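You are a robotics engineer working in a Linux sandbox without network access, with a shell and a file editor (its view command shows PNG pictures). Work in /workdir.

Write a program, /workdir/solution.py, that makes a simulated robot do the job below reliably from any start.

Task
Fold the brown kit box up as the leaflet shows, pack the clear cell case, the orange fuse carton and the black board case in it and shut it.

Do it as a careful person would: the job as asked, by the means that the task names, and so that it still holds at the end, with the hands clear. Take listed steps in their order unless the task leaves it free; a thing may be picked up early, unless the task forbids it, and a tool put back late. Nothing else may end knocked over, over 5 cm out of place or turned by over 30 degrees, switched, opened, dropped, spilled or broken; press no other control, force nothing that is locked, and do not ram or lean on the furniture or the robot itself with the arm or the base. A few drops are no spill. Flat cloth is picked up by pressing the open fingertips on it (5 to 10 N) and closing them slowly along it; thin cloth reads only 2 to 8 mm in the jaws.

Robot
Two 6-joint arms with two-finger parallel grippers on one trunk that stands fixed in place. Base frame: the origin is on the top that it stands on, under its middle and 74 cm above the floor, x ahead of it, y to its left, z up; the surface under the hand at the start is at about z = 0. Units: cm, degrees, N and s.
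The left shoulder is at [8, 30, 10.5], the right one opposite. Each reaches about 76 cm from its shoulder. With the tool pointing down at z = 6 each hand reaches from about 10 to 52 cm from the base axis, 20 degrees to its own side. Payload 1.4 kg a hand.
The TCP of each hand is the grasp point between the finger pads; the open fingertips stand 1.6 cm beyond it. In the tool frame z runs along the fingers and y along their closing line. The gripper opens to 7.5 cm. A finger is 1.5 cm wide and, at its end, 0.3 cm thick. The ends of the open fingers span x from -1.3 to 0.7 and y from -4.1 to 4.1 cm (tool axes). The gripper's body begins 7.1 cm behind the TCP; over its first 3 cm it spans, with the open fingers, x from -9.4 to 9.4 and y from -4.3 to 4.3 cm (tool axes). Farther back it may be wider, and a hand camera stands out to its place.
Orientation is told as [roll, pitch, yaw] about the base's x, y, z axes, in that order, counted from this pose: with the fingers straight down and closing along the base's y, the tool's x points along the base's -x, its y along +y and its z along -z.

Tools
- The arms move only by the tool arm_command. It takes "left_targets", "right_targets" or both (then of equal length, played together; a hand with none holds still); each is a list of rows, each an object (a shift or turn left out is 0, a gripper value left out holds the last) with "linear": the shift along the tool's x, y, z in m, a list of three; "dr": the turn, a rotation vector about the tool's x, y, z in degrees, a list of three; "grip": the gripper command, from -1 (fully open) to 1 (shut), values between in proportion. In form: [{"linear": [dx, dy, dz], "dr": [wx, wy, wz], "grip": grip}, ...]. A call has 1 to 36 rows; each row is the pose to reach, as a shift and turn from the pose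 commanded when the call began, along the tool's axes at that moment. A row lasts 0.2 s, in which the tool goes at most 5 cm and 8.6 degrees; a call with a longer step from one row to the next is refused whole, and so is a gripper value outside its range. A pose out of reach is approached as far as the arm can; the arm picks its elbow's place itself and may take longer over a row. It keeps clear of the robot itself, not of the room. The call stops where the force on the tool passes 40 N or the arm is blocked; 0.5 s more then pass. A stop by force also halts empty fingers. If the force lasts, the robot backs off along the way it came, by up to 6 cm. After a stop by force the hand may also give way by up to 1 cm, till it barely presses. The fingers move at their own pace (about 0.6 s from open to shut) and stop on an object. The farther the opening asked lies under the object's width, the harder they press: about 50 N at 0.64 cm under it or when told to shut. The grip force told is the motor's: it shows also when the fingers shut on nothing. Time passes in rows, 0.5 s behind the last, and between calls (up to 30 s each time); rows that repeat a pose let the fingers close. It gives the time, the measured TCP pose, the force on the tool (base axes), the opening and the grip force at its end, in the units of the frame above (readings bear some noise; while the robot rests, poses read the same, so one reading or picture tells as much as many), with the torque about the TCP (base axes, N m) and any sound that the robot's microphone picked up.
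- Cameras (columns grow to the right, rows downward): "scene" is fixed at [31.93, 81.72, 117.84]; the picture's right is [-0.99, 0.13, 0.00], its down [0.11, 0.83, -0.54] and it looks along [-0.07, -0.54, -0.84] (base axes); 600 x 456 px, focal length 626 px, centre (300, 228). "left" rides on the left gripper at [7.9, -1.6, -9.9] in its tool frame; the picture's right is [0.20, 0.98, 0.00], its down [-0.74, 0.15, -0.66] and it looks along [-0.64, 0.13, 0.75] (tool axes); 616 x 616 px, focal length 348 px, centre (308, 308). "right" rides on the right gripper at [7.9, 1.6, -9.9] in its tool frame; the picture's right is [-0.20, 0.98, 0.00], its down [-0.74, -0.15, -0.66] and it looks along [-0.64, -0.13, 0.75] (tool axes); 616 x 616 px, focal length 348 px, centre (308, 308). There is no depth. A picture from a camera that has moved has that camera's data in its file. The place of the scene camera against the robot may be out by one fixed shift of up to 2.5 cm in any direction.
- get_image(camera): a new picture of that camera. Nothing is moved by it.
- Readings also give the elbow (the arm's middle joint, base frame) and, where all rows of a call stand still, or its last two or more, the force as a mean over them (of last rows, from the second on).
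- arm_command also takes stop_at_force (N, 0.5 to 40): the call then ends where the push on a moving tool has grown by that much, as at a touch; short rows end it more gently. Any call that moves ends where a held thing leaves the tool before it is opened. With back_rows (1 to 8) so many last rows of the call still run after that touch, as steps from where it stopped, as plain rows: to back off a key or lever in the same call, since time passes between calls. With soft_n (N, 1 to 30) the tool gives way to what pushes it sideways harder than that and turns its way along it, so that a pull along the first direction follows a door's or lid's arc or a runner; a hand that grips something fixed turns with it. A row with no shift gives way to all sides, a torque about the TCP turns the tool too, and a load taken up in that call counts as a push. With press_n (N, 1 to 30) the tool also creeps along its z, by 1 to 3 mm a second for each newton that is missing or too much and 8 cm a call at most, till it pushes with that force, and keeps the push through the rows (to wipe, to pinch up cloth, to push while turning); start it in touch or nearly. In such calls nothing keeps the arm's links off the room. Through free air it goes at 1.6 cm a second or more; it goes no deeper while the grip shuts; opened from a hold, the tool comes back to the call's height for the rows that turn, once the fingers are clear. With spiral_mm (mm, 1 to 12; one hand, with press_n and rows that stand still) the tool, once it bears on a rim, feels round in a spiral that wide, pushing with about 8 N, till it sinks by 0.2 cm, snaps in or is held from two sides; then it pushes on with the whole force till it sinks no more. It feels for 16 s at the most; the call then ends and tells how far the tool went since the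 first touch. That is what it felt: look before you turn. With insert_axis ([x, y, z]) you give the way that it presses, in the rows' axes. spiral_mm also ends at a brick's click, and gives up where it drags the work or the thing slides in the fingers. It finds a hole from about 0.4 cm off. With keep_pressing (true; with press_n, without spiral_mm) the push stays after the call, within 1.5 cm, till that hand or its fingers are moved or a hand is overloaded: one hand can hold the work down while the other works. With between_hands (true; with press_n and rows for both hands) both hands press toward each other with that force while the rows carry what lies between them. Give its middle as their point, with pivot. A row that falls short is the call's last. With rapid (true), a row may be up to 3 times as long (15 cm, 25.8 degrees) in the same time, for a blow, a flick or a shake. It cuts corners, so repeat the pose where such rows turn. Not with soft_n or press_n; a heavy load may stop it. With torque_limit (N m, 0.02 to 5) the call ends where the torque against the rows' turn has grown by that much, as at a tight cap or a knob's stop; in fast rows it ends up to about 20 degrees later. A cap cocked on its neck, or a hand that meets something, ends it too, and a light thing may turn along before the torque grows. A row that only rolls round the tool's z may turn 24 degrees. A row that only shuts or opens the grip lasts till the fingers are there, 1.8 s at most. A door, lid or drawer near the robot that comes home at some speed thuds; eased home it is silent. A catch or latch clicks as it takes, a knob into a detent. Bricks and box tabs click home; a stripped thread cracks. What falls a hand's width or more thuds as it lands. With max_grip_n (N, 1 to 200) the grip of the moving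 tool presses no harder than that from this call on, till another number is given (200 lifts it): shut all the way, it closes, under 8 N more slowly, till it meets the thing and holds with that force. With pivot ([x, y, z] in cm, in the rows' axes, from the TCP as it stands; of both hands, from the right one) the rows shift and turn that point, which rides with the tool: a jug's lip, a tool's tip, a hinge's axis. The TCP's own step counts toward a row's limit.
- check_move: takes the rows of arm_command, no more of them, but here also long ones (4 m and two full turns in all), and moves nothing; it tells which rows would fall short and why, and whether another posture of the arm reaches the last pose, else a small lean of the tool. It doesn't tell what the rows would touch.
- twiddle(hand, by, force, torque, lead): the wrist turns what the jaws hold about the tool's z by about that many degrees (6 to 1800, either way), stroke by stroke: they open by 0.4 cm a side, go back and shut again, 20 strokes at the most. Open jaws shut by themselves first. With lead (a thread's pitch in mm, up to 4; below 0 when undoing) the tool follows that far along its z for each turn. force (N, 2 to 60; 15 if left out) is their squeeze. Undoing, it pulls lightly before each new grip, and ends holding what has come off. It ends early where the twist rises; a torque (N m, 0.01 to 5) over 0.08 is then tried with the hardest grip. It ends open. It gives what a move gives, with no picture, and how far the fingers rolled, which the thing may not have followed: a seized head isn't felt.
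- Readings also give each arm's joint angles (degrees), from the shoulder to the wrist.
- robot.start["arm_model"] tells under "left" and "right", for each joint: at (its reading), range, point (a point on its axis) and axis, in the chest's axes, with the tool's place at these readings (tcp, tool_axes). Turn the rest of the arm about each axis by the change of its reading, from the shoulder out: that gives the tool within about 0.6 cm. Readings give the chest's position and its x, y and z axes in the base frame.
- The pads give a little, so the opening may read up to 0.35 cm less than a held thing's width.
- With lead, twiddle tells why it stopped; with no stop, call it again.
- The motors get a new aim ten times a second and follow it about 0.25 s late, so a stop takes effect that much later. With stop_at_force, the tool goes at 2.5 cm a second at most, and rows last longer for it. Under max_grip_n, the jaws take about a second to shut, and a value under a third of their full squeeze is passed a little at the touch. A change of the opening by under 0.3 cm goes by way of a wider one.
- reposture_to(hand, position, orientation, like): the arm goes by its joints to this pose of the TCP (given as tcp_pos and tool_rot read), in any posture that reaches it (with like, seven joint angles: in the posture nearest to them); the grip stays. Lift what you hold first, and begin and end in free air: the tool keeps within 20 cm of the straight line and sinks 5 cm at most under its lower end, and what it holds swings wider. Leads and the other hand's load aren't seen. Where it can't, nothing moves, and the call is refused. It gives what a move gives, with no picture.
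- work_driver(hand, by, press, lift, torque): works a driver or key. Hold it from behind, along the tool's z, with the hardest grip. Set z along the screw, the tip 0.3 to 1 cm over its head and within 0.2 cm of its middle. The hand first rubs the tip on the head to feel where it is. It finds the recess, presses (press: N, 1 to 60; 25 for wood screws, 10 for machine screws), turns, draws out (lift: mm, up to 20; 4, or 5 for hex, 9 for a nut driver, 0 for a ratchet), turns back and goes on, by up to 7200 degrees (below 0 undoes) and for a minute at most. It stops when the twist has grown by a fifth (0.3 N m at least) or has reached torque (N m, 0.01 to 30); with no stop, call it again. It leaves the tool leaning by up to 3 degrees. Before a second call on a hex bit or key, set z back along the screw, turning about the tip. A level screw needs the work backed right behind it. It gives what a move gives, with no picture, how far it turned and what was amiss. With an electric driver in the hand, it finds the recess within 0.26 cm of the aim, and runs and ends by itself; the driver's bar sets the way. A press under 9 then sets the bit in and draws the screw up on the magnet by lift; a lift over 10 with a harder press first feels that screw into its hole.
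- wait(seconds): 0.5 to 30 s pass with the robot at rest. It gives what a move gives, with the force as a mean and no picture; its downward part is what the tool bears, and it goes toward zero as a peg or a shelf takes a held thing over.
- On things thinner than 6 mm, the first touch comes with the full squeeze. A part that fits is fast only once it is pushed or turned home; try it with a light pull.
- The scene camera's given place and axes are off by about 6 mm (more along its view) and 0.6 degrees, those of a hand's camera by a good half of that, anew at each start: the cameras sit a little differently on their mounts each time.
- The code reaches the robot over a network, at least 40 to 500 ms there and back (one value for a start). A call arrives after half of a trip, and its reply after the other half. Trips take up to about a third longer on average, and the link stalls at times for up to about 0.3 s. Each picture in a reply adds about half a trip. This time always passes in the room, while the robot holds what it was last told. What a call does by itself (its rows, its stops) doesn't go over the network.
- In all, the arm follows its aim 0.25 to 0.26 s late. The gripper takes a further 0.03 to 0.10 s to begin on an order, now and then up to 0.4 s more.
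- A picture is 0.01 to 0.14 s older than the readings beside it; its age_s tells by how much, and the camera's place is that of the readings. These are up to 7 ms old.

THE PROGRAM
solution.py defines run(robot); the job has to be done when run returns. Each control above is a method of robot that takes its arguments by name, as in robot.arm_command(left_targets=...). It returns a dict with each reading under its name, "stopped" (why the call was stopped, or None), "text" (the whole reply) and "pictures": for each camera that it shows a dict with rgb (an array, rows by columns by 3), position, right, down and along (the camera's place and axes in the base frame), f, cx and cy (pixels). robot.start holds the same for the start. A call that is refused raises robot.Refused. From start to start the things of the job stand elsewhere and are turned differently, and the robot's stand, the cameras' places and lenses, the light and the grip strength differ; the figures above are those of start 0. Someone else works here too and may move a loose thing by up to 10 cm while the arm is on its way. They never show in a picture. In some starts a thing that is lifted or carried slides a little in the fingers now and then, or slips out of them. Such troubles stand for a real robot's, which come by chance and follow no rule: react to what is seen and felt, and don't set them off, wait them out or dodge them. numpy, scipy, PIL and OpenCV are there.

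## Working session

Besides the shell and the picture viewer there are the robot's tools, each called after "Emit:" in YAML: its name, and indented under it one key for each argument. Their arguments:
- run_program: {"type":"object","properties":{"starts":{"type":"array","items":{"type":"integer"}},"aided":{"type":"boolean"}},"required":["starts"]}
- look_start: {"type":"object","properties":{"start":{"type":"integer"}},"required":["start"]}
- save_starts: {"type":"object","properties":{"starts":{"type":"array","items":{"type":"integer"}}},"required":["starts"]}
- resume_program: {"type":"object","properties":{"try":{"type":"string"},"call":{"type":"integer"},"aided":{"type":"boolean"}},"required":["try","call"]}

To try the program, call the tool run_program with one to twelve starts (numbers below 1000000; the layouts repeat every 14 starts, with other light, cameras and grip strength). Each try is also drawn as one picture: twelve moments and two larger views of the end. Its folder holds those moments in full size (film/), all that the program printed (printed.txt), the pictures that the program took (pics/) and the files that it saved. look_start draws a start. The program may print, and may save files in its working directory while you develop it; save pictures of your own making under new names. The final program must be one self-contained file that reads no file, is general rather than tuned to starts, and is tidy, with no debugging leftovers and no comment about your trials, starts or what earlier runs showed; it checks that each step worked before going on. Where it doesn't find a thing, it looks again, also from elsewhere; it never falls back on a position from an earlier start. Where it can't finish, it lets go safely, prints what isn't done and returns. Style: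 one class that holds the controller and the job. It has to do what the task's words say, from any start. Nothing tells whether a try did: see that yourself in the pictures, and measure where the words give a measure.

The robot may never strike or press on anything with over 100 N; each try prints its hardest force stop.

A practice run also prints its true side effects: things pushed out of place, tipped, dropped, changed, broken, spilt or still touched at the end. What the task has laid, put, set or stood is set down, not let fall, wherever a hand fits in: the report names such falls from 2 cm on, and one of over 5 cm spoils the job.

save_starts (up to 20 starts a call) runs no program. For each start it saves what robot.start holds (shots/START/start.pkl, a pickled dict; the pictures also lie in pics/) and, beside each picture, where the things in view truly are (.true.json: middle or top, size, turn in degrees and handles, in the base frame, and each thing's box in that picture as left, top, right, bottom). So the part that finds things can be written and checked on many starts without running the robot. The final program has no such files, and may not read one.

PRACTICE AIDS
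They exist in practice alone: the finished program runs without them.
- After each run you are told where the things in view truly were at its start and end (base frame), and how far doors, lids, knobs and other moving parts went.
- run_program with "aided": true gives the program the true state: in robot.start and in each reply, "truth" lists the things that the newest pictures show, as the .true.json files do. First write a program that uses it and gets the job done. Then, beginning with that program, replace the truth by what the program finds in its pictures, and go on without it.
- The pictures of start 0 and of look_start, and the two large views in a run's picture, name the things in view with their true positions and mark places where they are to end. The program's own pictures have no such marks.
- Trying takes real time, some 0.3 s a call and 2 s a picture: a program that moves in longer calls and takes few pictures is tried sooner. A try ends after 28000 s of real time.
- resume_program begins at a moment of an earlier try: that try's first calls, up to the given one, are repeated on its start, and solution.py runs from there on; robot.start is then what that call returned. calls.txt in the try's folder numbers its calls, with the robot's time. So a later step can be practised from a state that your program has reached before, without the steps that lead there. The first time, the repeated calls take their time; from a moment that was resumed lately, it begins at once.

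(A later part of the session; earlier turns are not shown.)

```bash
cd /workdir; wc -l src/*.py; cat /tmp/ed.py; cat dev/build.sh
```

```text
   192 src/00_head.py
   492 src/05_box.py
   204 src/06_pictures.py
    57 src/07_state.py
   342 src/10_motion.py
   199 src/20_plans.py
   266 src/30_eyes.py
   162 src/35_views.py
   274 src/40_shift.py
   283 src/50_job.py
  2471 total
def sub(f,a,b,n=1):
    s=open(f).read(); assert s.count(a)>=1,(f,a); assert n==0 or s.count(a)==n,(f,a,s.count(a)); open(f,'w').write(s.replace(a,b))
def block(f,start,end,new):
    s=open(f).read(); a=s.index(start); b=s.index(end,a+1) if end else len(s); open(f,'w').write(s[:a]+new+s[b:])
H='src/00_head.py'; M='src/10_motion.py'; P='src/20_plans.py'; B='src/05_box.py'; S='src/40_shift.py'; J='src/50_job.py'; V='src/35_views.py'; EY='src/30_eyes.py'; PI='src/06_pictures.py'; T='dev/tail.py'
#!/bin/bash
# build.sh [experiment.py|dev]: with an argument, adds the dev tail
cd /workdir
if [ "$1" = dev ]; then cat src/*.py dev/tail.py > solution.py; elif [ -n "$1" ]; then cat src/*.py dev/tail.py "$1" > solution.py; else cat src/*.py > solution.py; fi
python3 -c "import ast;ast.parse(open('solution.py').read())"
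```

```bash
cd /workdir; cat src/05_box.py
```

```text
# ---------------------------------------------------------------- the box
CARD = .3
Panel = namedtuple('Panel', 'parent hinge outward outline')


def both_halves(half):
    return half + [(x, -y) for x, y in half[::-1]]


def cut_panels():
    """The blank as it lies flat: each panel with its parent, a point of its crease, the way it runs on, its outline."""
    panels = {'floor': (None, (0, 0), X, both_halves([(6.4, 9.15), (-6.4, 9.15)])),
              'front': ('floor', (-6.4, 0), -X, both_halves([(-6.4, 9.15), (-10.33, 9.15)])),
              'rim': ('front', (-10.33, 0), -X, both_halves([(-10.33, 8.87), (-11.02, 8.86)])),
              'inner': ('rim', (-11.02, 0), -X, both_halves([(-11.02, 8.86), (-14.57, 8.59), (-14.58, 6.9), (-14.87, 6.7),
                                                             (-14.87, 3.5), (-14.58, 3.3)])),
              'back': ('floor', (6.4, 0), X, both_halves([(10.3, 8.95), (6.4, 8.95)])),
              'lid': ('back', (10.3, 0), X, both_halves([(22.13, 8.7), (10.3, 8.7)])),
              'flap': ('lid', (22.13, 0), X, both_halves([(25.15, 7.04), (22.13, 8.17)]))}
    for name, s in SIDE.items():
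        def flip(points):
            return [(x, y * s) for x, y in points[::s]]
        side = name + ' side'
        panels[side] = ('floor', (0, 9.15 * s), Y * s, flip([(6.05, 9.15), (6.05, 13.03), (-6.05, 13.03), (-6.05, 9.15)]))
        panels[name + ' front ear'] = (side, (-6.05, 11 * s), -X, flip(
            [(-6.05, 9.45), (-6.05, 12.83), (-8.96, 12.83), (-11, 11.82), (-11, 9.45)]))
        panels[name + ' back ear'] = (side, (6.05, 11 * s), X, flip(
            [(10.8, 9.45), (10.8, 11.81), (8.76, 12.82), (6.05, 12.82), (6.05, 9.45)]))
        panels[name + ' wing'] = ('lid', (17.3, 8.7 * s), Y * s, flip(
            [(21.44, 8.7), (20.27, 11.76), (14.37, 11.76), (12.78, 10.96), (11.44, 9.92), (10.84, 8.7)]))
    return {name: Panel(parent, vec(*hinge, CARD / 2), outward, np.array([(x, y, CARD / 2) for x, y in outline]))
            for name, (parent, hinge, outward, outline) in panels.items()}


PANELS = cut_panels()


def frame_of(pose):
    """Axes and origin of something that lies on the table at (x, y, yaw)."""
    return about(Z, pose[2]), vec(pose[0], pose[1], 0)


def distance(a, b):
    """How far two poses lie apart; four degrees count as a cm."""
    return np.linalg.norm((a - b)[..., :2], axis=-1) + np.abs(wrap((a - b)[..., 2])) / 4


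def panel_frames(pose, folds):
    """For each panel, the turn and shift that take it from the flat blank to its place."""
    frames = {'floor': frame_of(pose)}
    for name, panel in PANELS.items():
        if panel.parent:
            R, t = frames[panel.parent]
            fold = about(np.cross(panel.outward, Z), folds.get(name, 0.))
            frames[name] = R @ fold, t + R @ (panel.hinge - fold @ panel.hinge)
    return frames


def edge_points(outline, step):
    return np.array([a + (b - a) * k for a, b in zip(outline, np.roll(outline, -1, 0))
                     for k in np.arange(0, 1, 1 / np.ceil(np.linalg.norm(b - a) / step))])


def spread(outline, step):
    """Points along a flat outline and over its inside."""
    low, high = outline.min(0), outline.max(0)
    contour = outline[:, :2].astype(np.float32)
    return np.vstack([edge_points(outline, step)] + [
        vec(x, y, low[2]) for x in np.arange(low[0] + step, high[0], step)
        for y in np.arange(low[1] + step, high[1], step) if cv2.pointPolygonTest(contour, (x, y), True) > step / 3])


PANEL_POINTS = {name: spread(panel.outline, 1.8) for name, panel in PANELS.items()}
PANEL_EDGES = {name: edge_points(panel.outline, .7) for name, panel in PANELS.items()}


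def box_points(pose, folds, points=PANEL_POINTS):
    return np.vstack([points[name] @ R.T + t for name, (R, t) in panel_frames(pose, folds).items()])


def placed(ways, pose):
    """Ways given in the box frame, in the robot's frame."""
    R, t = frame_of(pose)
    return [w._replace(tip=R @ w.tip + t, axes=R @ w.axes, force=R @ w.force) for w in ways]


def all_placed(rows, pose):
    """The same for stacked ways."""
    R, t = frame_of(pose)
    return rows._replace(tip=rows.tip @ R.T + t, axes=R @ rows.axes, force=rows.force @ R.T)


def stacked(ways):
    """The fields of a list of ways as arrays."""
    return Way(*(np.array(field, float) for field in zip(*ways)))


def chosen(rows, index):
    """Some rows of arrays that belong together."""
    return type(rows)(*(field[index] for field in rows))


def between(start, ways, step, turn=6., newtons=3.):
    """The ways with as many points between them as keep each row within a step, a turn and a change of force."""
    rows = []
    for end in ways:
        rotation = spin_of(inverse(start.axes) @ end.axes)
        count = max(np.linalg.norm(end.tip - start.tip) / step, np.linalg.norm(rotation) / turn,
                    np.linalg.norm(end.force - start.force) / newtons, abs(end.width - start.width) / 1.5)
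        count = max(1, int(np.ceil(count - 1e-6)))
        for k in np.arange(1, count + 1) / count:
            rows.append(Way(start.tip + (end.tip - start.tip) * k, start.axes @ spin(rotation * k),
                            start.width + (end.width - start.width) * k,
                            start.force + (end.force - start.force) * k, end.finger))
        start = end
    return rows


def pad(point, push, finger, tilt=4., width=OPEN, force=np.zeros(3), lean=0.):
    """The pose that has the end of one finger's inner face at a point, facing the way of the push."""
    across = push * cos(tilt) + Z * sin(tilt)
    axes = about(across, lean) @ tool_axes(push * sin(tilt) - Z * cos(tilt), -finger * across)
    return Way(point + across * width / 2, axes, width, force, finger)


def leaning(azimuth, lean, roll):
    """Axes of a tool whose wrist stands off toward an azimuth, rolled about its fingers."""
    return about(Z, azimuth) @ about(Y, lean) @ about(Z, roll) @ DOWN


def arc(hinge, push, angle, radius):
    """A point of a panel that has been raised by an angle from lying flat against the push."""
    return hinge + (Z * sin(angle) - push * cos(angle)) * radius


def normal(push, angle):
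    """The way in which such a panel moves on."""
    return push * sin(angle) + Z * cos(angle)


def prise_ways(hinge, push, length, squeeze, finger):
    """Raises a flat panel a little, by the friction of a finger that is pushed hard against its edge."""
    def at(angle, beyond=0., height=-.15, force=0 * Z):
        return pad(arc(hinge, push, angle, length + beyond) + height * Z, push, finger, 7, 4.5, force)

    def lifting(a, newtons):
        return at(a, 0, -.12, newtons * normal(push, a) - arc(0, push, a, squeeze))

    return {'down': [at(0, 1.4, 3), at(0, 1.1, .5), at(0, .9, force=-6 * Z)],
            'bite': [at(0, force=squeeze * push - 6 * Z)],
            'lift': [at(0, force=squeeze * push)] + [lifting(*row) for row in (
                (5, 2.7), (10, 4.2), (15, 5.7), (20, 5.7), (25, 5.7), (25, 7), (26, 8.3), (27, 9.6), (28, 11))],
            'let go': [at(25), at(25, 1.4)]}


def crease_ways(hinge, push, length, angle, finger):
    """Sweeps a panel that stands a little off the table over to an angle, and follows it back to its rest."""
    def at(a, force=0 * Z, clear=0.):
        point = arc(hinge, push, a, length - 1) - .15 * normal(push, a)
        if a < 88:
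            point = arc(hinge, push, a, length) - Z - .15 * push
        return pad(np.maximum(point - clear * push, vec(-99, -99, .15)), push, finger, 10, 4.5, force)

    sweep = [at(45, 9 * push + Z)]
    sweep += [at(a, 4.5 * normal(push, a) + 1.5 * push) for a in np.arange(60, angle - 10, 15)]
    sweep += [at(angle, 8 * normal(push, angle))] * 3
    back = [at(a, clear=.4) for a in (*np.arange(angle - 20, 85, -20), 70)]
    return {'sweep': sweep, 'back': back + [back[-1]._replace(tip=back[-1].tip + 5 * Z)]}


def finger_end(depth):
    """Corners of the shut fingers' last cm, from the tip, in the tool's axes."""
    return np.array([(x, s * (.25 + .17 * d), -d) for d in (0, depth) for x in (.7, -.4 - .9 * d) for s in (1, -1)])


def finger_room(rows, points):
    """Least gap between the wedges of the fingers, at each of some ways (stacked), and some points."""
    x, y, z = np.moveaxis((points - rows.tip[:, None]) @ rows.axes, -1, 0)
    y = np.abs(y) - rows.width[:, None] / 2
    return np.max([x - .7, .74 * (.9 * z - .4 - x), z, -z - 7, y - .25 + .17 * z, -y], 0).min(1, initial=9)


def ear_ways(side, end, lean, leaning_to, heel):
    """Leads an ear round its upright crease with the shut fingertips, then sets the side upright again.

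    Directions are told as the ear's angle at which its outer face looks that way; heel is a first and a last one.
    Gives None unless the very tips touch the ear at first: a touch higher up would push the side over instead.
    """
    def outside(a):
        return side * Y * cos(a) + end * X * sin(a)

    def axes_at(a):
        return about(np.cross(Z, outside(leaning_to)), lean) @ tool_axes(-Z, np.cross(Z, outside(np.interp(a, (0, 150), heel))))

    def reach(a, depth):
        return (-finger_end(depth) @ axes_at(a).T @ outside(a)).max()

    def at(a, clear=0., newtons=0., above=0.):
        height = np.interp(a, (0, 70), (.9, 2.2))
        tip = vec(6.05 * end, 9.45 * side, height + above) + 3.4 * outside(a + 90)
        return Way(tip + (.15 + clear + reach(a, 3.3 - height)) * outside(a), axes_at(a), 0., -newtons * outside(a))

    def beside(clear, height, newtons=0.):
        return Way(vec(4 * end, (9.3 + reach(0, 1) + clear) * side, height), axes_at(0), 0., -newtons * side * Y)

    if any((-finger_end(1)[4:] @ axes_at(a).T @ outside(a)).max() > reach(a, 0) - .06 for a in (-10, 10, 30)):
        return None
    return {'down': [at(-40, 1, above=4), at(-40, 1)],
            'sweep': [at(a, newtons=1.2) for a in (-25, -5, 15, 35, 55, 75, 95, 115, 135, 148)],
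            'back': [at(a, .3) for a in (125, 100, 75)] + [at(75, .3, above=3)],
            'square': [beside(1.3, 5.2), beside(1.3, 2.8), beside(-.15, 2.8, 1.5), beside(1, 2.8), beside(1, 5.2)]}


def side_grip(side, x, closing, lean):
    """The jaws round a standing side."""
    return Way(vec(x, 9.4 * side, 1.3), about(Y, lean) @ tool_axes(-Z, closing * Y), 3.5)


def tipped(end, angle):
    """Turn and shift that tip the box over the crease of its front (-1) or back (1) wall."""
    R, hinge = about(Y, end * angle), vec(6.4 * end, 0, .15)
    return R, hinge - R @ hinge


def chain_ways(hinge, push, reach, finger, angles):
    """Raises a row of panels whose end is a little off the table through some angles."""
    def at(a):
        overlap, tilt = np.interp(a, (14, 32, 50, 70), (1.6, 2, 2.2, 2.1)), np.interp(a, (50, 70, 90), (20, 12, 0))
        tip = arc(hinge, push, a, reach) - overlap * Z if a < 70 else arc(hinge, push, a, reach - overlap)
        return pad(tip - .15 * push, push, finger, tilt, 4.5, 26 / reach * unit(push + normal(push, a)))

    return {'under': [pad(arc(hinge, push, 0, reach + 1) + h * Z, push, finger, 20, 4.5) for h in (3.5, .15)],
            'raise': [at(a) for a in angles]}


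def roll_ways(y, finger):
    """Starts the rim's first crease, rolls the inner wall over the ears and pushes its foot home."""
    upright, foot = pad(0, X, finger, 0).axes, vec(-6.4, y, .15)

    def pinching(front, newtons=0., width=0.):
        return Way(arc(foot, X, front, 3.93) + .25 * Z, upright, width, -newtons * normal(X, front))

    def pressing(x, z, force=0 * Z, tilt=0., width=4.):
        return pad(vec(x, y, z), -X, -finger, tilt, width, force)

    def clinching(tilt, newtons):
        return pressing(-5.5, 1.15, -newtons * Z, tilt, 1.1 + .03 * tilt)._replace(width=0.)

    def rolling(front, rim, inner, newtons, slant=0., tilt=0.):
        angle = front + rim + inner
        x, _, z = arc(foot, X, front, 3.93) + arc(0, X, front + rim, .69) + arc(0, X, angle, 2.9) - .15 * normal(X, angle)
        return pressing(x - .25 * (angle < 180), z, newtons * normal(X, angle + slant), tilt)

    return {'pinch': [pinching(90, width=2.)] + [pinching(90)] * 2,
            'bend': [pinching(a, n) for a, n in ((70, 0), (50, 3), (28, 6), (8, 6))],
            'leave': [pinching(45), pinching(45, width=4.), pressing(-7, 8.3)],
            'behind': [pressing(-14, 8.3), pressing(-14, 4.2)],
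            'roll': [rolling(20, 42, 0, 0), rolling(38, 44, 0, 1), rolling(55, 46, 0, 2), rolling(72, 48, 0, 3),
                     rolling(86, 52, 3, 3.5), rolling(90, 64, 8, 5)],
            'tuck': [rolling(90, 74, 16, 7.5, 10), rolling(90, 78, 35, 8.5, 10, 3), rolling(90, 80, 55, 8, 0, 6),
                     rolling(90, 84, 75, 8, -10, 7)],
            'inside': [pressing(-4.3, 6.5), pressing(-4.3, 1.6)],
            'near': [pressing(-4.6, 1.2, -7 * X, 4, 2.4)] * 2,
            'clinch': [clinching(0, 0)] * 4,
            'latch': [clinching(tilt, 8) for tilt in (0, 7, 12, 17, 22)],
            'off': [pressing(-5, 1.2, tilt=8, width=3.)] * 2 + [pressing(-4.8, 6)]}


def slanted(push, lean, roll, sway=0.):
    """Axes of a tool whose wrist trails a push by lean and stands to one side of it by sway."""
    return about(push, sway) @ leaning(np.degrees(np.arctan2(-push[1], -push[0])), lean, roll)


def touching(point, push, axes, depth, force):
    """The shut fingers, at some depth from their tip, against a point."""
    along = axes[:, 2]
    facing = unit(push - along * (push @ along))
    return Way(point + depth * along - facing * (finger_end(depth)[4:] @ axes.T @ facing).max(), axes, 0., force)


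def pushing(end, push, angle, axes, overlap, force=0 * Z):
    """The shut fingers against the outer face of a raised panel, reaching over its end by overlap."""
    outside = -normal(push, angle)
    depth = overlap if axes[:, 2] @ outside > -.1 else 0.
    return touching(end + .15 * outside - (overlap - depth) * arc(0, push, angle, 1), push, axes, depth, force)


def ramp_ways(hinge, push, raised, angle, newtons, roll, sway):
    """Sets the fingers as a ramp under a wing or flap of the raised lid, and sweeps it over once the lid is flat."""
    def at(a, force=0 * Z, shift=0 * Z):
        axes = slanted(push, np.interp(a, (40, 110), (34 if roll else 28, 18)), roll, sway)
        way = pushing(arc(hinge, push, a, 3.04), push, a, axes, np.interp(a, (45, 85, 130), (1.7, 1.3, .8)), force)
        sunk = max(.3 - (way.tip + finger_end(1) @ axes.T)[:, 2].min(), 0) * (a < 90)
        return way._replace(tip=way.tip + shift + sunk * Z)

    R, t = tipped(1, -raised)
    edge = R @ arc(hinge, push, 0, 3.04) + t - .15 * Z
    low, high = np.split(at(38).tip + finger_end(1) @ at(38).axes.T, 2)
    beside_edge = low + (high - low) * ((edge - low)[:, 2:] / (high - low)[:, 2:]).clip(0, 9)
    short = np.clip(((beside_edge - edge) @ push).max() + .1, 0, 1)
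    return {'under': [at(38, shift=-2.8 * push + 5.5 * Z), at(38, shift=-2.8 * push), at(38, shift=-short * push)],
            'meet': [at(38, 2 * push)],
            'sweep': [at(a, newtons * normal(push, max(a, 78))) for a in (*range(45, angle - 8, 15), angle, angle, angle)],
            'back': [at(a, shift=-.4 * push) for a in (*range(angle - 20, 85, -20), 75)] + [at(75, shift=5 * Z - push)]}


def lid_end(y, angle):
    """A point of the flap's crease; the lid turns first about the back wall's foot and then about its top."""
    return arc(vec(6.4, y, .15), -X, min(angle, 90), 3.9) + arc(0, -X, angle, 11.83)


def back_ways(y, roll, sway):
    """Raises the back wall by the lid's end."""
    def at(a, newtons=0., shift=0 * Z):
        way = pushing(lid_end(y, a), -X, a, slanted(-X, np.interp(a, (20, 90), (20, 12)), roll, sway), 1.8, newtons * normal(-X, a))
        return way._replace(tip=way.tip + shift)

    return {'under': [at(10, shift=1.8 * X + 7 * Z), at(10, shift=1.8 * X)],
            'raise': [at(10, 1)] + [at(a, 2) for a in (22, 35, 50, 65, 80, 92, 100)],
            'back': [at(a, shift=.5 * X) for a in (90, 75, 60, 45)] + [at(42, shift=2 * X + 5 * Z)]}


def shut_ways(y, finger, sway, start, angle):
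    """Draws the lid over from an angle with one finger, folds the flap under with the other and presses the lid home."""
    def at(a, lean, forward=0., down=0., shift=0 * Z, width=6.8):
        point = lid_end(y, a) - np.interp(a, (50, 130), (1.8, 2.2)) * arc(0, -X, max(a, 90 + lean), 1) - .2 * normal(-X, a)
        return pad(point + shift, -X, finger, -lean, width, -forward * X - down * Z, sway)

    draw = [(47, start), (62, start + 3, 1, -.5), (75, start + 8, 1.5), (90, start + 10, 2, 1),
            (104, start + 10, 2, 2.5), (116, start + 10, 1.5, 3), (131, start / 2 + 6, .5, 3.5)]
    draw = [row for row in draw if row[0] > angle - 8]
    above = np.interp(angle, (47, 90), (5, 3))
    return {'behind': [at(angle - 5, draw[0][1], shift=2 * X + above * Z), at(angle - 5, draw[0][1], shift=1.5 * X)],
            'draw': [at(*row) for row in draw],
            'swing': [at(143, 4, 0, 4), at(150, -8, 0, 3.5)],
            'cradle': [at(150, -12, 0, 3, width=3.7), at(150, 4, -1, 3, width=3.6)],
            'fold': [at(151, 13, -5, 3.5, width=3.2), at(154, 18, -5, 3.5, width=2.8)],
            'tuck': [at(a, lean, -5, 3.5, width=2.8) for a, lean in ((160, 20), (165, 22), (170, 24))],
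            'press': [at(171, 20, 0, 4, width=3.6), at(172, 5, 0, 4, width=4.4), at(176, -6, 0, 6, width=4.4),
                      at(181, -10, 0, 8, width=4.4)]}


def stoppers(y):
    """Ways (stacked) in which the shut fingertips can stand against the back wall."""
    return stacked([touching(vec(6.55, y, 2.2), -X, leaning(azimuth, lean, roll), 0., -5 * X)
                    for azimuth, lean in ((0, 18), (0, 30), (40, 22), (-40, 22), (40, 35), (-40, 35), (60, 38), (-60, 38))
                    for roll in range(0, 360, 30)])


def holds(points, newtons, pull=0 * Z, height=CARD):
    """Ways (stacked) in which the shut fingertips can press on some points of the card."""
    axes = leaning(*np.array(list(product(range(0, 360, 30), (12, 25, 38), range(0, 360, 45)))).T)
    tips = np.repeat([(point[0], point[1], height) for point in points], len(axes), 0)
    return Way(tips, np.tile(axes, (len(points), 1, 1)), 0 * tips[:, 0], 0 * tips + pull - newtons * Z, 0 * tips[:, 0])


def lid_press(hold, angle):
    """The way of a hold on the lid while that is raised by an angle."""
    R, t = tipped(1, -angle)
    return hold._replace(tip=R @ hold.tip + t, force=0 * Z)


def eased(way, shift=0 * Z):
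    """A way without its force, shifted."""
    return way._replace(tip=way.tip + shift, force=0 * way.force)


def hovering(hold):
    return eased(hold, HOVER)


def slipping_out(hold):
    """Where a hand that holds the box from inside goes to when the lid is over it."""
    return eased(hold, 3 * Z - 2 * hold.axes[..., 2] - 3.5 * X)


def standing_off(stopper):
    return eased(stopper, HOVER + X)


# Ways to hold the box and to leave off (both stacked), the standing card to keep clear of and by how much,
# and the stages that the hold lasts for if not for all.
Hold = namedtuple('Hold', 'ways exits card margin stages')
# A way to do a step: the working hand, its ways stage by stage, and the other hand's holds.
Option = namedtuple('Option', 'hand stages holds')
# An option with the room that it leaves and with one way for each hold.
Plan = namedtuple('Plan', 'room hand stages holds')
NO_PLAN = Plan(-1., None, None, None)


# Poses of the box near which both arms have room for a step; their mirror images serve for the mirrored steps.
STATIONS = {'left side': [(21, 19, 135), (27, 18, 40), (21, 8, 60)], 'right side': [(19, 14, 150)],
            'right back ear': [(22, 16, 135)], 'right front ear': [(17, 12, 140)],
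            'left front ear': [(19, 16, 135), (29, 26, 100)], 'left back ear': [(24, 20, 150), (29, 26, 60)],
            'front crease': [(20, 5, 75)], 'front': [(20, 5, 75)], 'back crease': [(20, 5, 75), (17, 12, 30)],
            'left wing': [(17, 12, 30)], 'right wing': [(23, 30, -50), (23, 22, -110)], 'flap': [(22, 16, -105)],
            'back': [(24, 12, -105)], 'pack': [(19, 11, -60), (19, 4, 15)],
            'shut': [(19, 4, 15), (21, 6, 30), (24, -6, 60), (21, 14, -160)]}
BENCH, BENCH_RADIUS = vec(23, 15, 0), 30.                 # the room that the box needs on its way between them
GRID = vec(1.5, 1.5, 7.5)                                 # the steps in which its poses are searched
OVERHANG = 6.                                             # how far flat card may stand out over the table's edge


def mirrored(step):
    """A step's name with left and right swapped."""
    return ' '.join(OTHER.get(word, word) for word in step.split())


def outcomes(step):
    """The folds that a step should leave, and then others that it may leave."""
    side, kind, raised = step.split()[0], step.split()[-1], 16
    creases, *angles = {
        'side': ((step, side + ' front ear', side + ' back ear'), (89, -25, -25), (68, 0, 0), (35, 0, 0), (4, 0, 0)),
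        'ear': ((step, side + ' side'), (90, 89), (50, 89), (15, 89), (-25, 89)),
        'crease': ((side,), (raised if side == 'back' else 12,), (8,), (2,)),
        'front': (('front', 'rim', 'inner'), (89, 84, 96), (60, 50, 50), (55, 45, 0), (50, 0, 0), (20, 45, 0), (10, 0, 0)),
        'wing': ((step, 'back'), (97, raised), (72, raised), (45, raised), (10, raised)),
        'flap': ((step, 'back'), (68, raised), (95, raised), (40, raised), (10, raised)),
        'back': (('back',), (47,), (30,), (raised,)),
        'shut': (('back', 'lid', 'flap'), (88, 92, 88), (88, 70, 75), (70, 55, 75), (51, 51, 75), (47, 0, 70))}[kind]
    return [dict(zip(creases, folds)) for folds in angles]


class Trouble(Exception):
    """A step cannot be done."""


# ---------------------------------------------------------------- the things to pack
HIDDEN, OTHER_SORT, TABLE, BROWN, PAPER, GREEN, ORANGE, YELLOW = range(8)
# Length, width and height; its Y in the box; the size of what isn't clear; the sort of its pixels and how well they fill it.
Item = namedtuple('Item', 'size slot seen sort share')
ITEMS = {'clear cell case': Item(vec(7.4, 4.4, 2.3), 5., vec(6.7, 3.6, 2.1), GREEN, .8),
         'orange fuse carton': Item(vec(7.2, 3.2, 2.8), 0., vec(7.2, 3.2, 2.8), ORANGE, .85),
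         'black board case': Item(vec(7.7, 4.5, 2.2), -5., vec(7.7, 4.5, 2.2), YELLOW, .55)}
# A way to take a thing somewhere: the room at its ends, the hand, its grip, and the thing's poses and heights.
Carry = namedtuple('Carry', 'room hand grip poses heights')


def item_points(name, pose):
    """Points on the top of a thing that lies at (x, y, yaw)."""
    R, t = frame_of(pose)
    return np.array([(x, y, 1) for x in (-.5, -.17, .17, .5) for y in (-.5, 0, .5)]) * ITEMS[name].size @ R.T + t


def item_grips(name):
    """Ways (stacked) of having the jaws round a thing, and how unwelcome each is."""
    size = ITEMS[name].size
    grips = stacked([Way(vec(x, 0, max(.9, size[2] - 1.6)), about(Y, lean) @ tool_axes(-Z, closing * Y), size[1] + 1)
                     for x in (0, -2.2, 2.2) for closing in (1, -1) for lean in range(-36, 37, 12)])
    return grips, 6 * (1 + grips.axes[:, 2, 2]) + .3 * np.abs(grips.tip[:, 0])


def glide(corners, step=1.5, turn=5.):
    """Evenly spaced poses (x, y, yaw) along straight legs."""
    corners = np.array(corners)
    gone = np.r_[0, np.cumsum(np.linalg.norm(np.diff(corners, axis=0) / (step, step, turn), axis=1))]
    return np.array([np.interp(np.linspace(0, gone[-1], 2 + int(gone[-1])), gone, column) for column in corners.T]).T


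def node_at(grid, poses):
    """The numbers of those poses of a grid (by yaw, x and y) that lie nearest to some others."""
    x, y, yaw = np.round((poses - grid[0, 0, 0]) / GRID).astype(int).T
    return np.ravel_multi_index((yaw, x, y), grid.shape[:3], mode=('wrap', 'clip', 'clip'))


def round_the_base(hand, start, end, least):
    """Three poses between two others, on an arc that keeps so far off an arm's base."""
    base, k = vec(6, 30 * SIDE[hand], 0), vec(.25, .5, .75)
    x, y, yaw = (np.array([start, end]) - base).T
    radius, azimuth, yaw = (a + (b - a) * k for a, b in (np.hypot(x, y), np.arctan2(y, x), yaw))
    radius = np.maximum(radius, least)
    return base + np.c_[radius * np.cos(azimuth), radius * np.sin(azimuth), yaw]


def riding(way, poses):
    """A way that is fixed to a thing, at each of the thing's poses."""
    R, ones = about(Z, poses[:, 2]), np.ones(len(poses))
    return Way(R @ way.tip + poses * vec(1, 1, 0), R @ way.axes, way.width * ones, R @ way.force, way.finger * ones)


def dragging(ways, toward):
    """Ways that press something on the table, with the force added that its friction takes on the way somewhere."""
    toward = toward * vec(1, 1, 0)
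    return [way._replace(force=way.force - .45 * way.force[2] * toward / max(np.linalg.norm(toward), 2)) for way in ways]


def pose_held(hand, grip):
    """The pose of a thing, from the pose of the hand and of its grip on the thing."""
    R = hand.axes @ grip.axes.T
    yaw = np.degrees(np.arctan2(R[1, 0] - R[0, 1], R[0, 0] + R[1, 1]))
    return vec(*(hand.tip - about(Z, yaw) @ grip.tip)[:2], yaw)
```

```bash
cd /workdir; cat src/50_job.py
```

```text
    # ------------------------------------------------------------ the steps
    def take(self, step, press=True):
        """Brings the box to a good place for a step, has one hand hold it there and takes the other to its start."""
        plan = self.bring(step, self.options(step), self.best_plan)
        holder, hold = OTHER[plan.hand], plan.holds[0]
        near = eased(hold, Z) if press else lid_press(hold, self.folds['back'] + 7)
        self.park(plan.hand)
        self.travel(holder, placed([eased(near, 2.2 * Z * press + Z * (not press))], self.pose)[0])
        self.confirm_box(holder)
        self.work({holder: [near]}, 1.5, max_grip_n=30)
        if press:
            self.work({holder: [eased(hold), hold]}, .4)
        start = next(iter(plan.stages.values()))[0]
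        self.travel(plan.hand, placed([start], self.pose)[0])
        self.confirm_box(plan.hand)
        self.work({plan.hand: [start]}, max_grip_n=30)
        self.begun = True
        return plan.hand, plan.stages, plan.holds

    def finish(self, step, hand, sure=False):
        """Lets the box go and looks at what the step has done."""
        self.expect(outcomes(step)[0])
        self.rise(OTHER[hand], 6.5)
        try:
            self.park(OTHER[hand])
        except Trouble:
            self.park_both()
        self.inspect(hand, outcomes(step)[:1 if sure else None])

    def slipped(self, hand):
        """Whether a finger has shot past the edge that it pushes against."""
        return self.lag(hand, unit(self.aim[hand].force * vec(1, 1, 0)))[0] < -2.2

    def lift_edge(self, hand, ways):
        """Lifts a side's edge with more and more force till it is high enough; tells whether the finger has stayed on it."""
        low = self.here(hand).tip[2]
        for way in ways:
            if self.slipped(hand) or self.here(hand).tip[2] > low + 1.45:
                break
            self.work({hand: [way]}, .2)
        return not self.slipped(hand)

    def prise(self, hand, stages, bent):
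        """Bites into a flat side's edge and lifts it; once the crease is bent a little, the next bite gets under the edge."""
        for _ in range(5):
            self.work({hand: stages['down'][:1]}, 1.5)
            self.work({hand: stages['down'][1:]}, .5)
            self.work({hand: stages['bite']}, .5)
            lifted = self.lift_edge(hand, stages['lift'])
            if bent:
                return
            if lifted:
                bent = True
                self.pause(2)
            self.work({hand: stages['let go']}, 1.5)
        raise Trouble('the finger slips off the edge')

    def fold_side(self, step):
        for hand in HANDS:
            self.calibrate(hand, 3)
        hand, stages, _ = self.take(step)
        if self.folds[step] < 25:
            self.prise(hand, stages, self.folds[step] > 6)
        else:
            self.work({hand: stages['down'][:2]}, 1.5)
        self.work({hand: stages['sweep'][:1] if self.folds[step] < 55 else [eased(stages['sweep'][0])]}, .5)
        self.follow(hand, stages['sweep'][1:], 14)
        self.pause(7)
        self.work({hand: stages['back']}, 1)
        self.finish(step, hand)

    def fold_ear(self, step):
        hand, stages, _ = self.take(step)
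        self.work({hand: stages['down']})
        self.work({hand: stages['sweep']}, .6)
        self.pause(5)
        self.work({hand: stages['back'] + stages['square']}, 1)
        self.finish(step, hand)

    def start_crease(self, step):
        """Tips the box by a side, so that the table bends the front's or the back's crease and leaves it a little raised."""
        end, angle, seconds = (-1, 28, 3) if 'front' in step else (1, 46, 4)
        _, hand, stages, needed = self.bring(step, self.tip_options(end, angle), self.tip_plan)
        self.park(OTHER[hand], needed)
        self.travel(hand, placed(stages['down'], self.pose)[0])
        self.confirm_box(hand)
        self.begun = True
        self.work({hand: stages['down']})
        self.work({hand: stages['tip'][:1] * 2}, max_grip_n=200)
        self.work({hand: stages['tip']})
        self.pause(seconds)
        self.work({hand: stages['tip'][::-1]})
        self.work({hand: stages['down'][::-1]})
        self.loosen(vec(.8, .8, 2.5))
        self.inspect(hand, outcomes(step))

    def fold_front(self, step):
        """Raises the front wall, rolls its inner wall over the ears and pushes the tabs into their slots."""
        hand, stages, _ = self.take(step)
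        if 'under' in stages:
            self.work({hand: stages['under']}, .5)
            self.work({hand: stages['raise']}, 1)
            self.work({hand: stages['pinch']})
            self.work({hand: stages['bend']}, .7)
            self.pause(2)
            self.work({hand: stages['leave']})
        if 'roll' in stages:
            self.work({hand: stages['behind']})
            self.work({hand: stages['roll']}, .7)
            self.follow(hand, stages['tuck'], 12, .6)
            self.pause(2)
        else:
            self.work({hand: stages['inside']}, 1)
        self.work({hand: stages['near']}, .5)
        self.work({hand: stages['clinch']}, .5, max_grip_n=200)
        for way in stages['latch']:
            if self.clicks < 2:
                self.work({hand: [way] * 2}, .5)
        self.work({hand: stages['off']}, .5)
        self.finish(step, hand, sure=self.clicks > 0)

    def fold_wing(self, step):
        """Folds a wing or the flap up: it rides up on a finger as the lid is pressed flat."""
        hand, stages, (hold,) = self.take(step, press=False)
        self.work({hand: stages['under'][1:]}, .7)
        self.work({OTHER[hand]: [lid_press(hold, self.folds['back'] * k) for k in (1, .5)]}, .6)
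        self.work({OTHER[hand]: [eased(hold), hold], hand: stages['meet']}, .6)
        self.follow(hand, stages['sweep'][:4], 9)
        self.follow(hand, stages['sweep'][4:], 16, 1., .7, 3)
        self.pause(4 if step == 'flap' else 6)
        self.work({hand: stages['back']}, 1)
        self.finish(step, hand)

    def raise_back(self, step):
        hand, stages, _ = self.take(step)
        self.work({hand: stages['under'][1:]})
        self.work({hand: stages['raise']}, 1.2)
        self.pause(5)
        self.work({hand: stages['back']}, 1.5)
        self.finish(step, hand)

    def shut_lid(self, step):
        """Draws the lid over, then tucks the flap in while the other hand stands behind the box."""
        hand, stages, (hold, stopper) = self.take(step)
        holder = OTHER[hand]
        self.work({hand: stages['behind'][1:]})
        self.work({hand: stages['draw']}, 1.)
        self.work({holder: [eased(hold), eased(hold, 2 * Z - hold.axes[:, 2]), slipping_out(hold)]})
        self.expect({'back': 90, 'lid': 41})
        self.park(holder)
        self.follow(hand, stages['swing'], 8, 1.5, .5, 3)
        self.expect({'lid': 64})
        self.travel(holder, placed([standing_off(stopper)], self.pose)[0])
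        self.work({holder: [eased(stopper, X), eased(stopper)]}, .6)
        self.work({hand: stages['cradle']}, .4)
        for way in stages['fold'] + stages['tuck']:
            self.work({hand: [way], holder: [stopper]}, .4)
        self.work({hand: stages['press'][:1], holder: [eased(stopper)]}, .4)
        if self.lag(hand, -Z)[0] < .8:
            self.work({hand: stages['press'][1:]}, .4)
        self.work({holder: [standing_off(stopper)]})
        self.pause(5)
        self.rise(hand, 9)
        self.finish(step, hand)

    def put_away(self, name):
        """Takes a thing to a handy place out of the box's way."""
        for _ in range(3):
            goal = self.parking(name)
            if goal is not None:
                return self.carry(name, goal)
            self.drag(name)
        raise Trouble(f'no hand can carry the {name}')

    def set_aside(self, name):
        if name not in self.items:
            self.find_item(name)
        self.aside.append(name)
        if self.in_the_way(name):
            self.put_away(name)

    def pack(self, name):
        """Brings the box to where a thing, and if it can be those after it, can be put in; then puts that thing in."""
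        def goal(other, pose):
            R, t = frame_of(pose)
            return R @ Y * ITEMS[other].slot + t + pose[2] * Z

        def plan_at(pose, _):
            plan = self.carry_plan(name, goal(name, pose), pose, 9)
            if plan is None or plan.heights.max() > 6:
                return NO_PLAN._replace(room=.35) if plan else NO_PLAN
            later = [self.carry_plan(other, goal(other, pose), pose, 3) for other in self.items if other != name]
            return NO_PLAN._replace(room=.7 + min(plan.room, 1.5) / 3 + .2 * sum(way.heights.max() < 6 for way in later if way))

        def options():
            scores = self.grip_rooms(name, self.items[name], self.pose, OPEN)
            best = np.argsort(np.where(scores > .3, costs - scores, 99), axis=None)[:min(12, (scores > .3).sum())]
            return [Option(HANDS[h], {'down': [eased(chosen(grips, k), slot + up * Z) for up in (5.5, 0)]}, None)
                    for h, k in zip(*np.unravel_index(best, scores.shape))]

        if name not in self.items:
            self.find_item(name)
        slot, (grips, costs) = ITEMS[name].slot * Y, item_grips(name)
        if not self.lies_in_box(name):
            if not options() or self.station('pack', options(), plan_at)[1] is None:
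                self.put_away(name)
            self.bring('pack', options(), plan_at)
        self.carry(name, slot, into_box=True)
        if (np.abs(self.in_box(self.items[name]) - slot) < (2, 1, 14)).all():
            self.packed.append(name)
            del self.items[name]

    # ------------------------------------------------------------ the job
    def recover(self, guesses):
        """Looks at the box anew after a mishap; the guesses tell how the creases that were worked on may stand."""
        self.doubt = loosened(self.doubt, fold_slots(name for name, angle in self.folds.items() if abs(angle) > 5), 4)
        if guesses:
            self.expect(guesses[0])
        self.find_box(guesses[1:])
        if guesses:
            self.inspect(self.nearer_hand(self.pose), [{name: self.folds[name] for name in guesses[0]}] + guesses)

    def achieve(self, step, action, done, tries=6):
        """Repeats a step till it is done; after a mishap it lets go and looks anew."""
        guesses = None
        for attempt in range(tries + 1):
            try:
                if guesses is not None:
                    self.recover(guesses)
                self.begun, guesses, before = False, None, self.folds
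                if done():
                    return
                if attempt < tries:
                    action(step)
            except Trouble as trouble:
                print(f'{step}: {trouble}')
                self.let_go()
                if guesses is None:
                    guesses = [{name: before[name] for name in outcomes(step)[0]}] + outcomes(step) if self.begun else []
        raise Trouble(f'it did not succeed in {tries} tries')

    def steps(self):
        """The steps in their order: name, action, and how to tell that it is done."""
        def beyond(crease, angle):
            return lambda: self.folds[crease] > angle

        for name in ITEMS:
            yield name, self.set_aside, lambda: self.aside.count(name) > 2 or name in self.items and not self.in_the_way(name)
        sides = sorted(('left side', 'right side'), key=lambda step: -self.station(step, self.options(step), self.best_plan)[0])
        for step in sides:
            yield step, self.fold_side, beyond(step, 80)
        near, far = HANDS[::self.mirror]
        for step in (far + ' back ear', far + ' front ear', near + ' front ear', near + ' back ear'):
            yield step, self.fold_ear, beyond(step, 70)
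        yield 'front crease', self.start_crease, beyond('front', 7)
        self.clicks = 0
        yield 'front', self.fold_front, lambda: self.clicks >= 2
        self.expect({'front': 89, 'rim': 84, 'inner': 96}, 1.)
        yield 'back crease', self.start_crease, beyond('back', 8)
        for step in (near + ' wing', far + ' wing'):
            yield step, self.fold_wing, beyond(step, 85)
        yield 'flap', self.fold_wing, beyond('flap', 55)
        yield 'back', self.raise_back, beyond('back', 38)
        for name in ITEMS:
            yield name, self.pack, lambda: name in self.packed
        yield 'shut', self.shut_lid, lambda: self.folds['back'] + self.folds['lid'] > 172

    def do_job(self):
        step = 'survey'
        try:
            self.survey()
            for step, action, done in self.steps():
                self.achieve(step, action, done)
            print('The box is folded, packed and shut.')
        except Trouble as trouble:
            print(f'Not done: the step "{step}" and those after it, because {trouble}.')
            self.let_go()
        with suppress(Trouble):
            self.park_both()


def run(robot):
    BoxPacker(robot).do_job()
```

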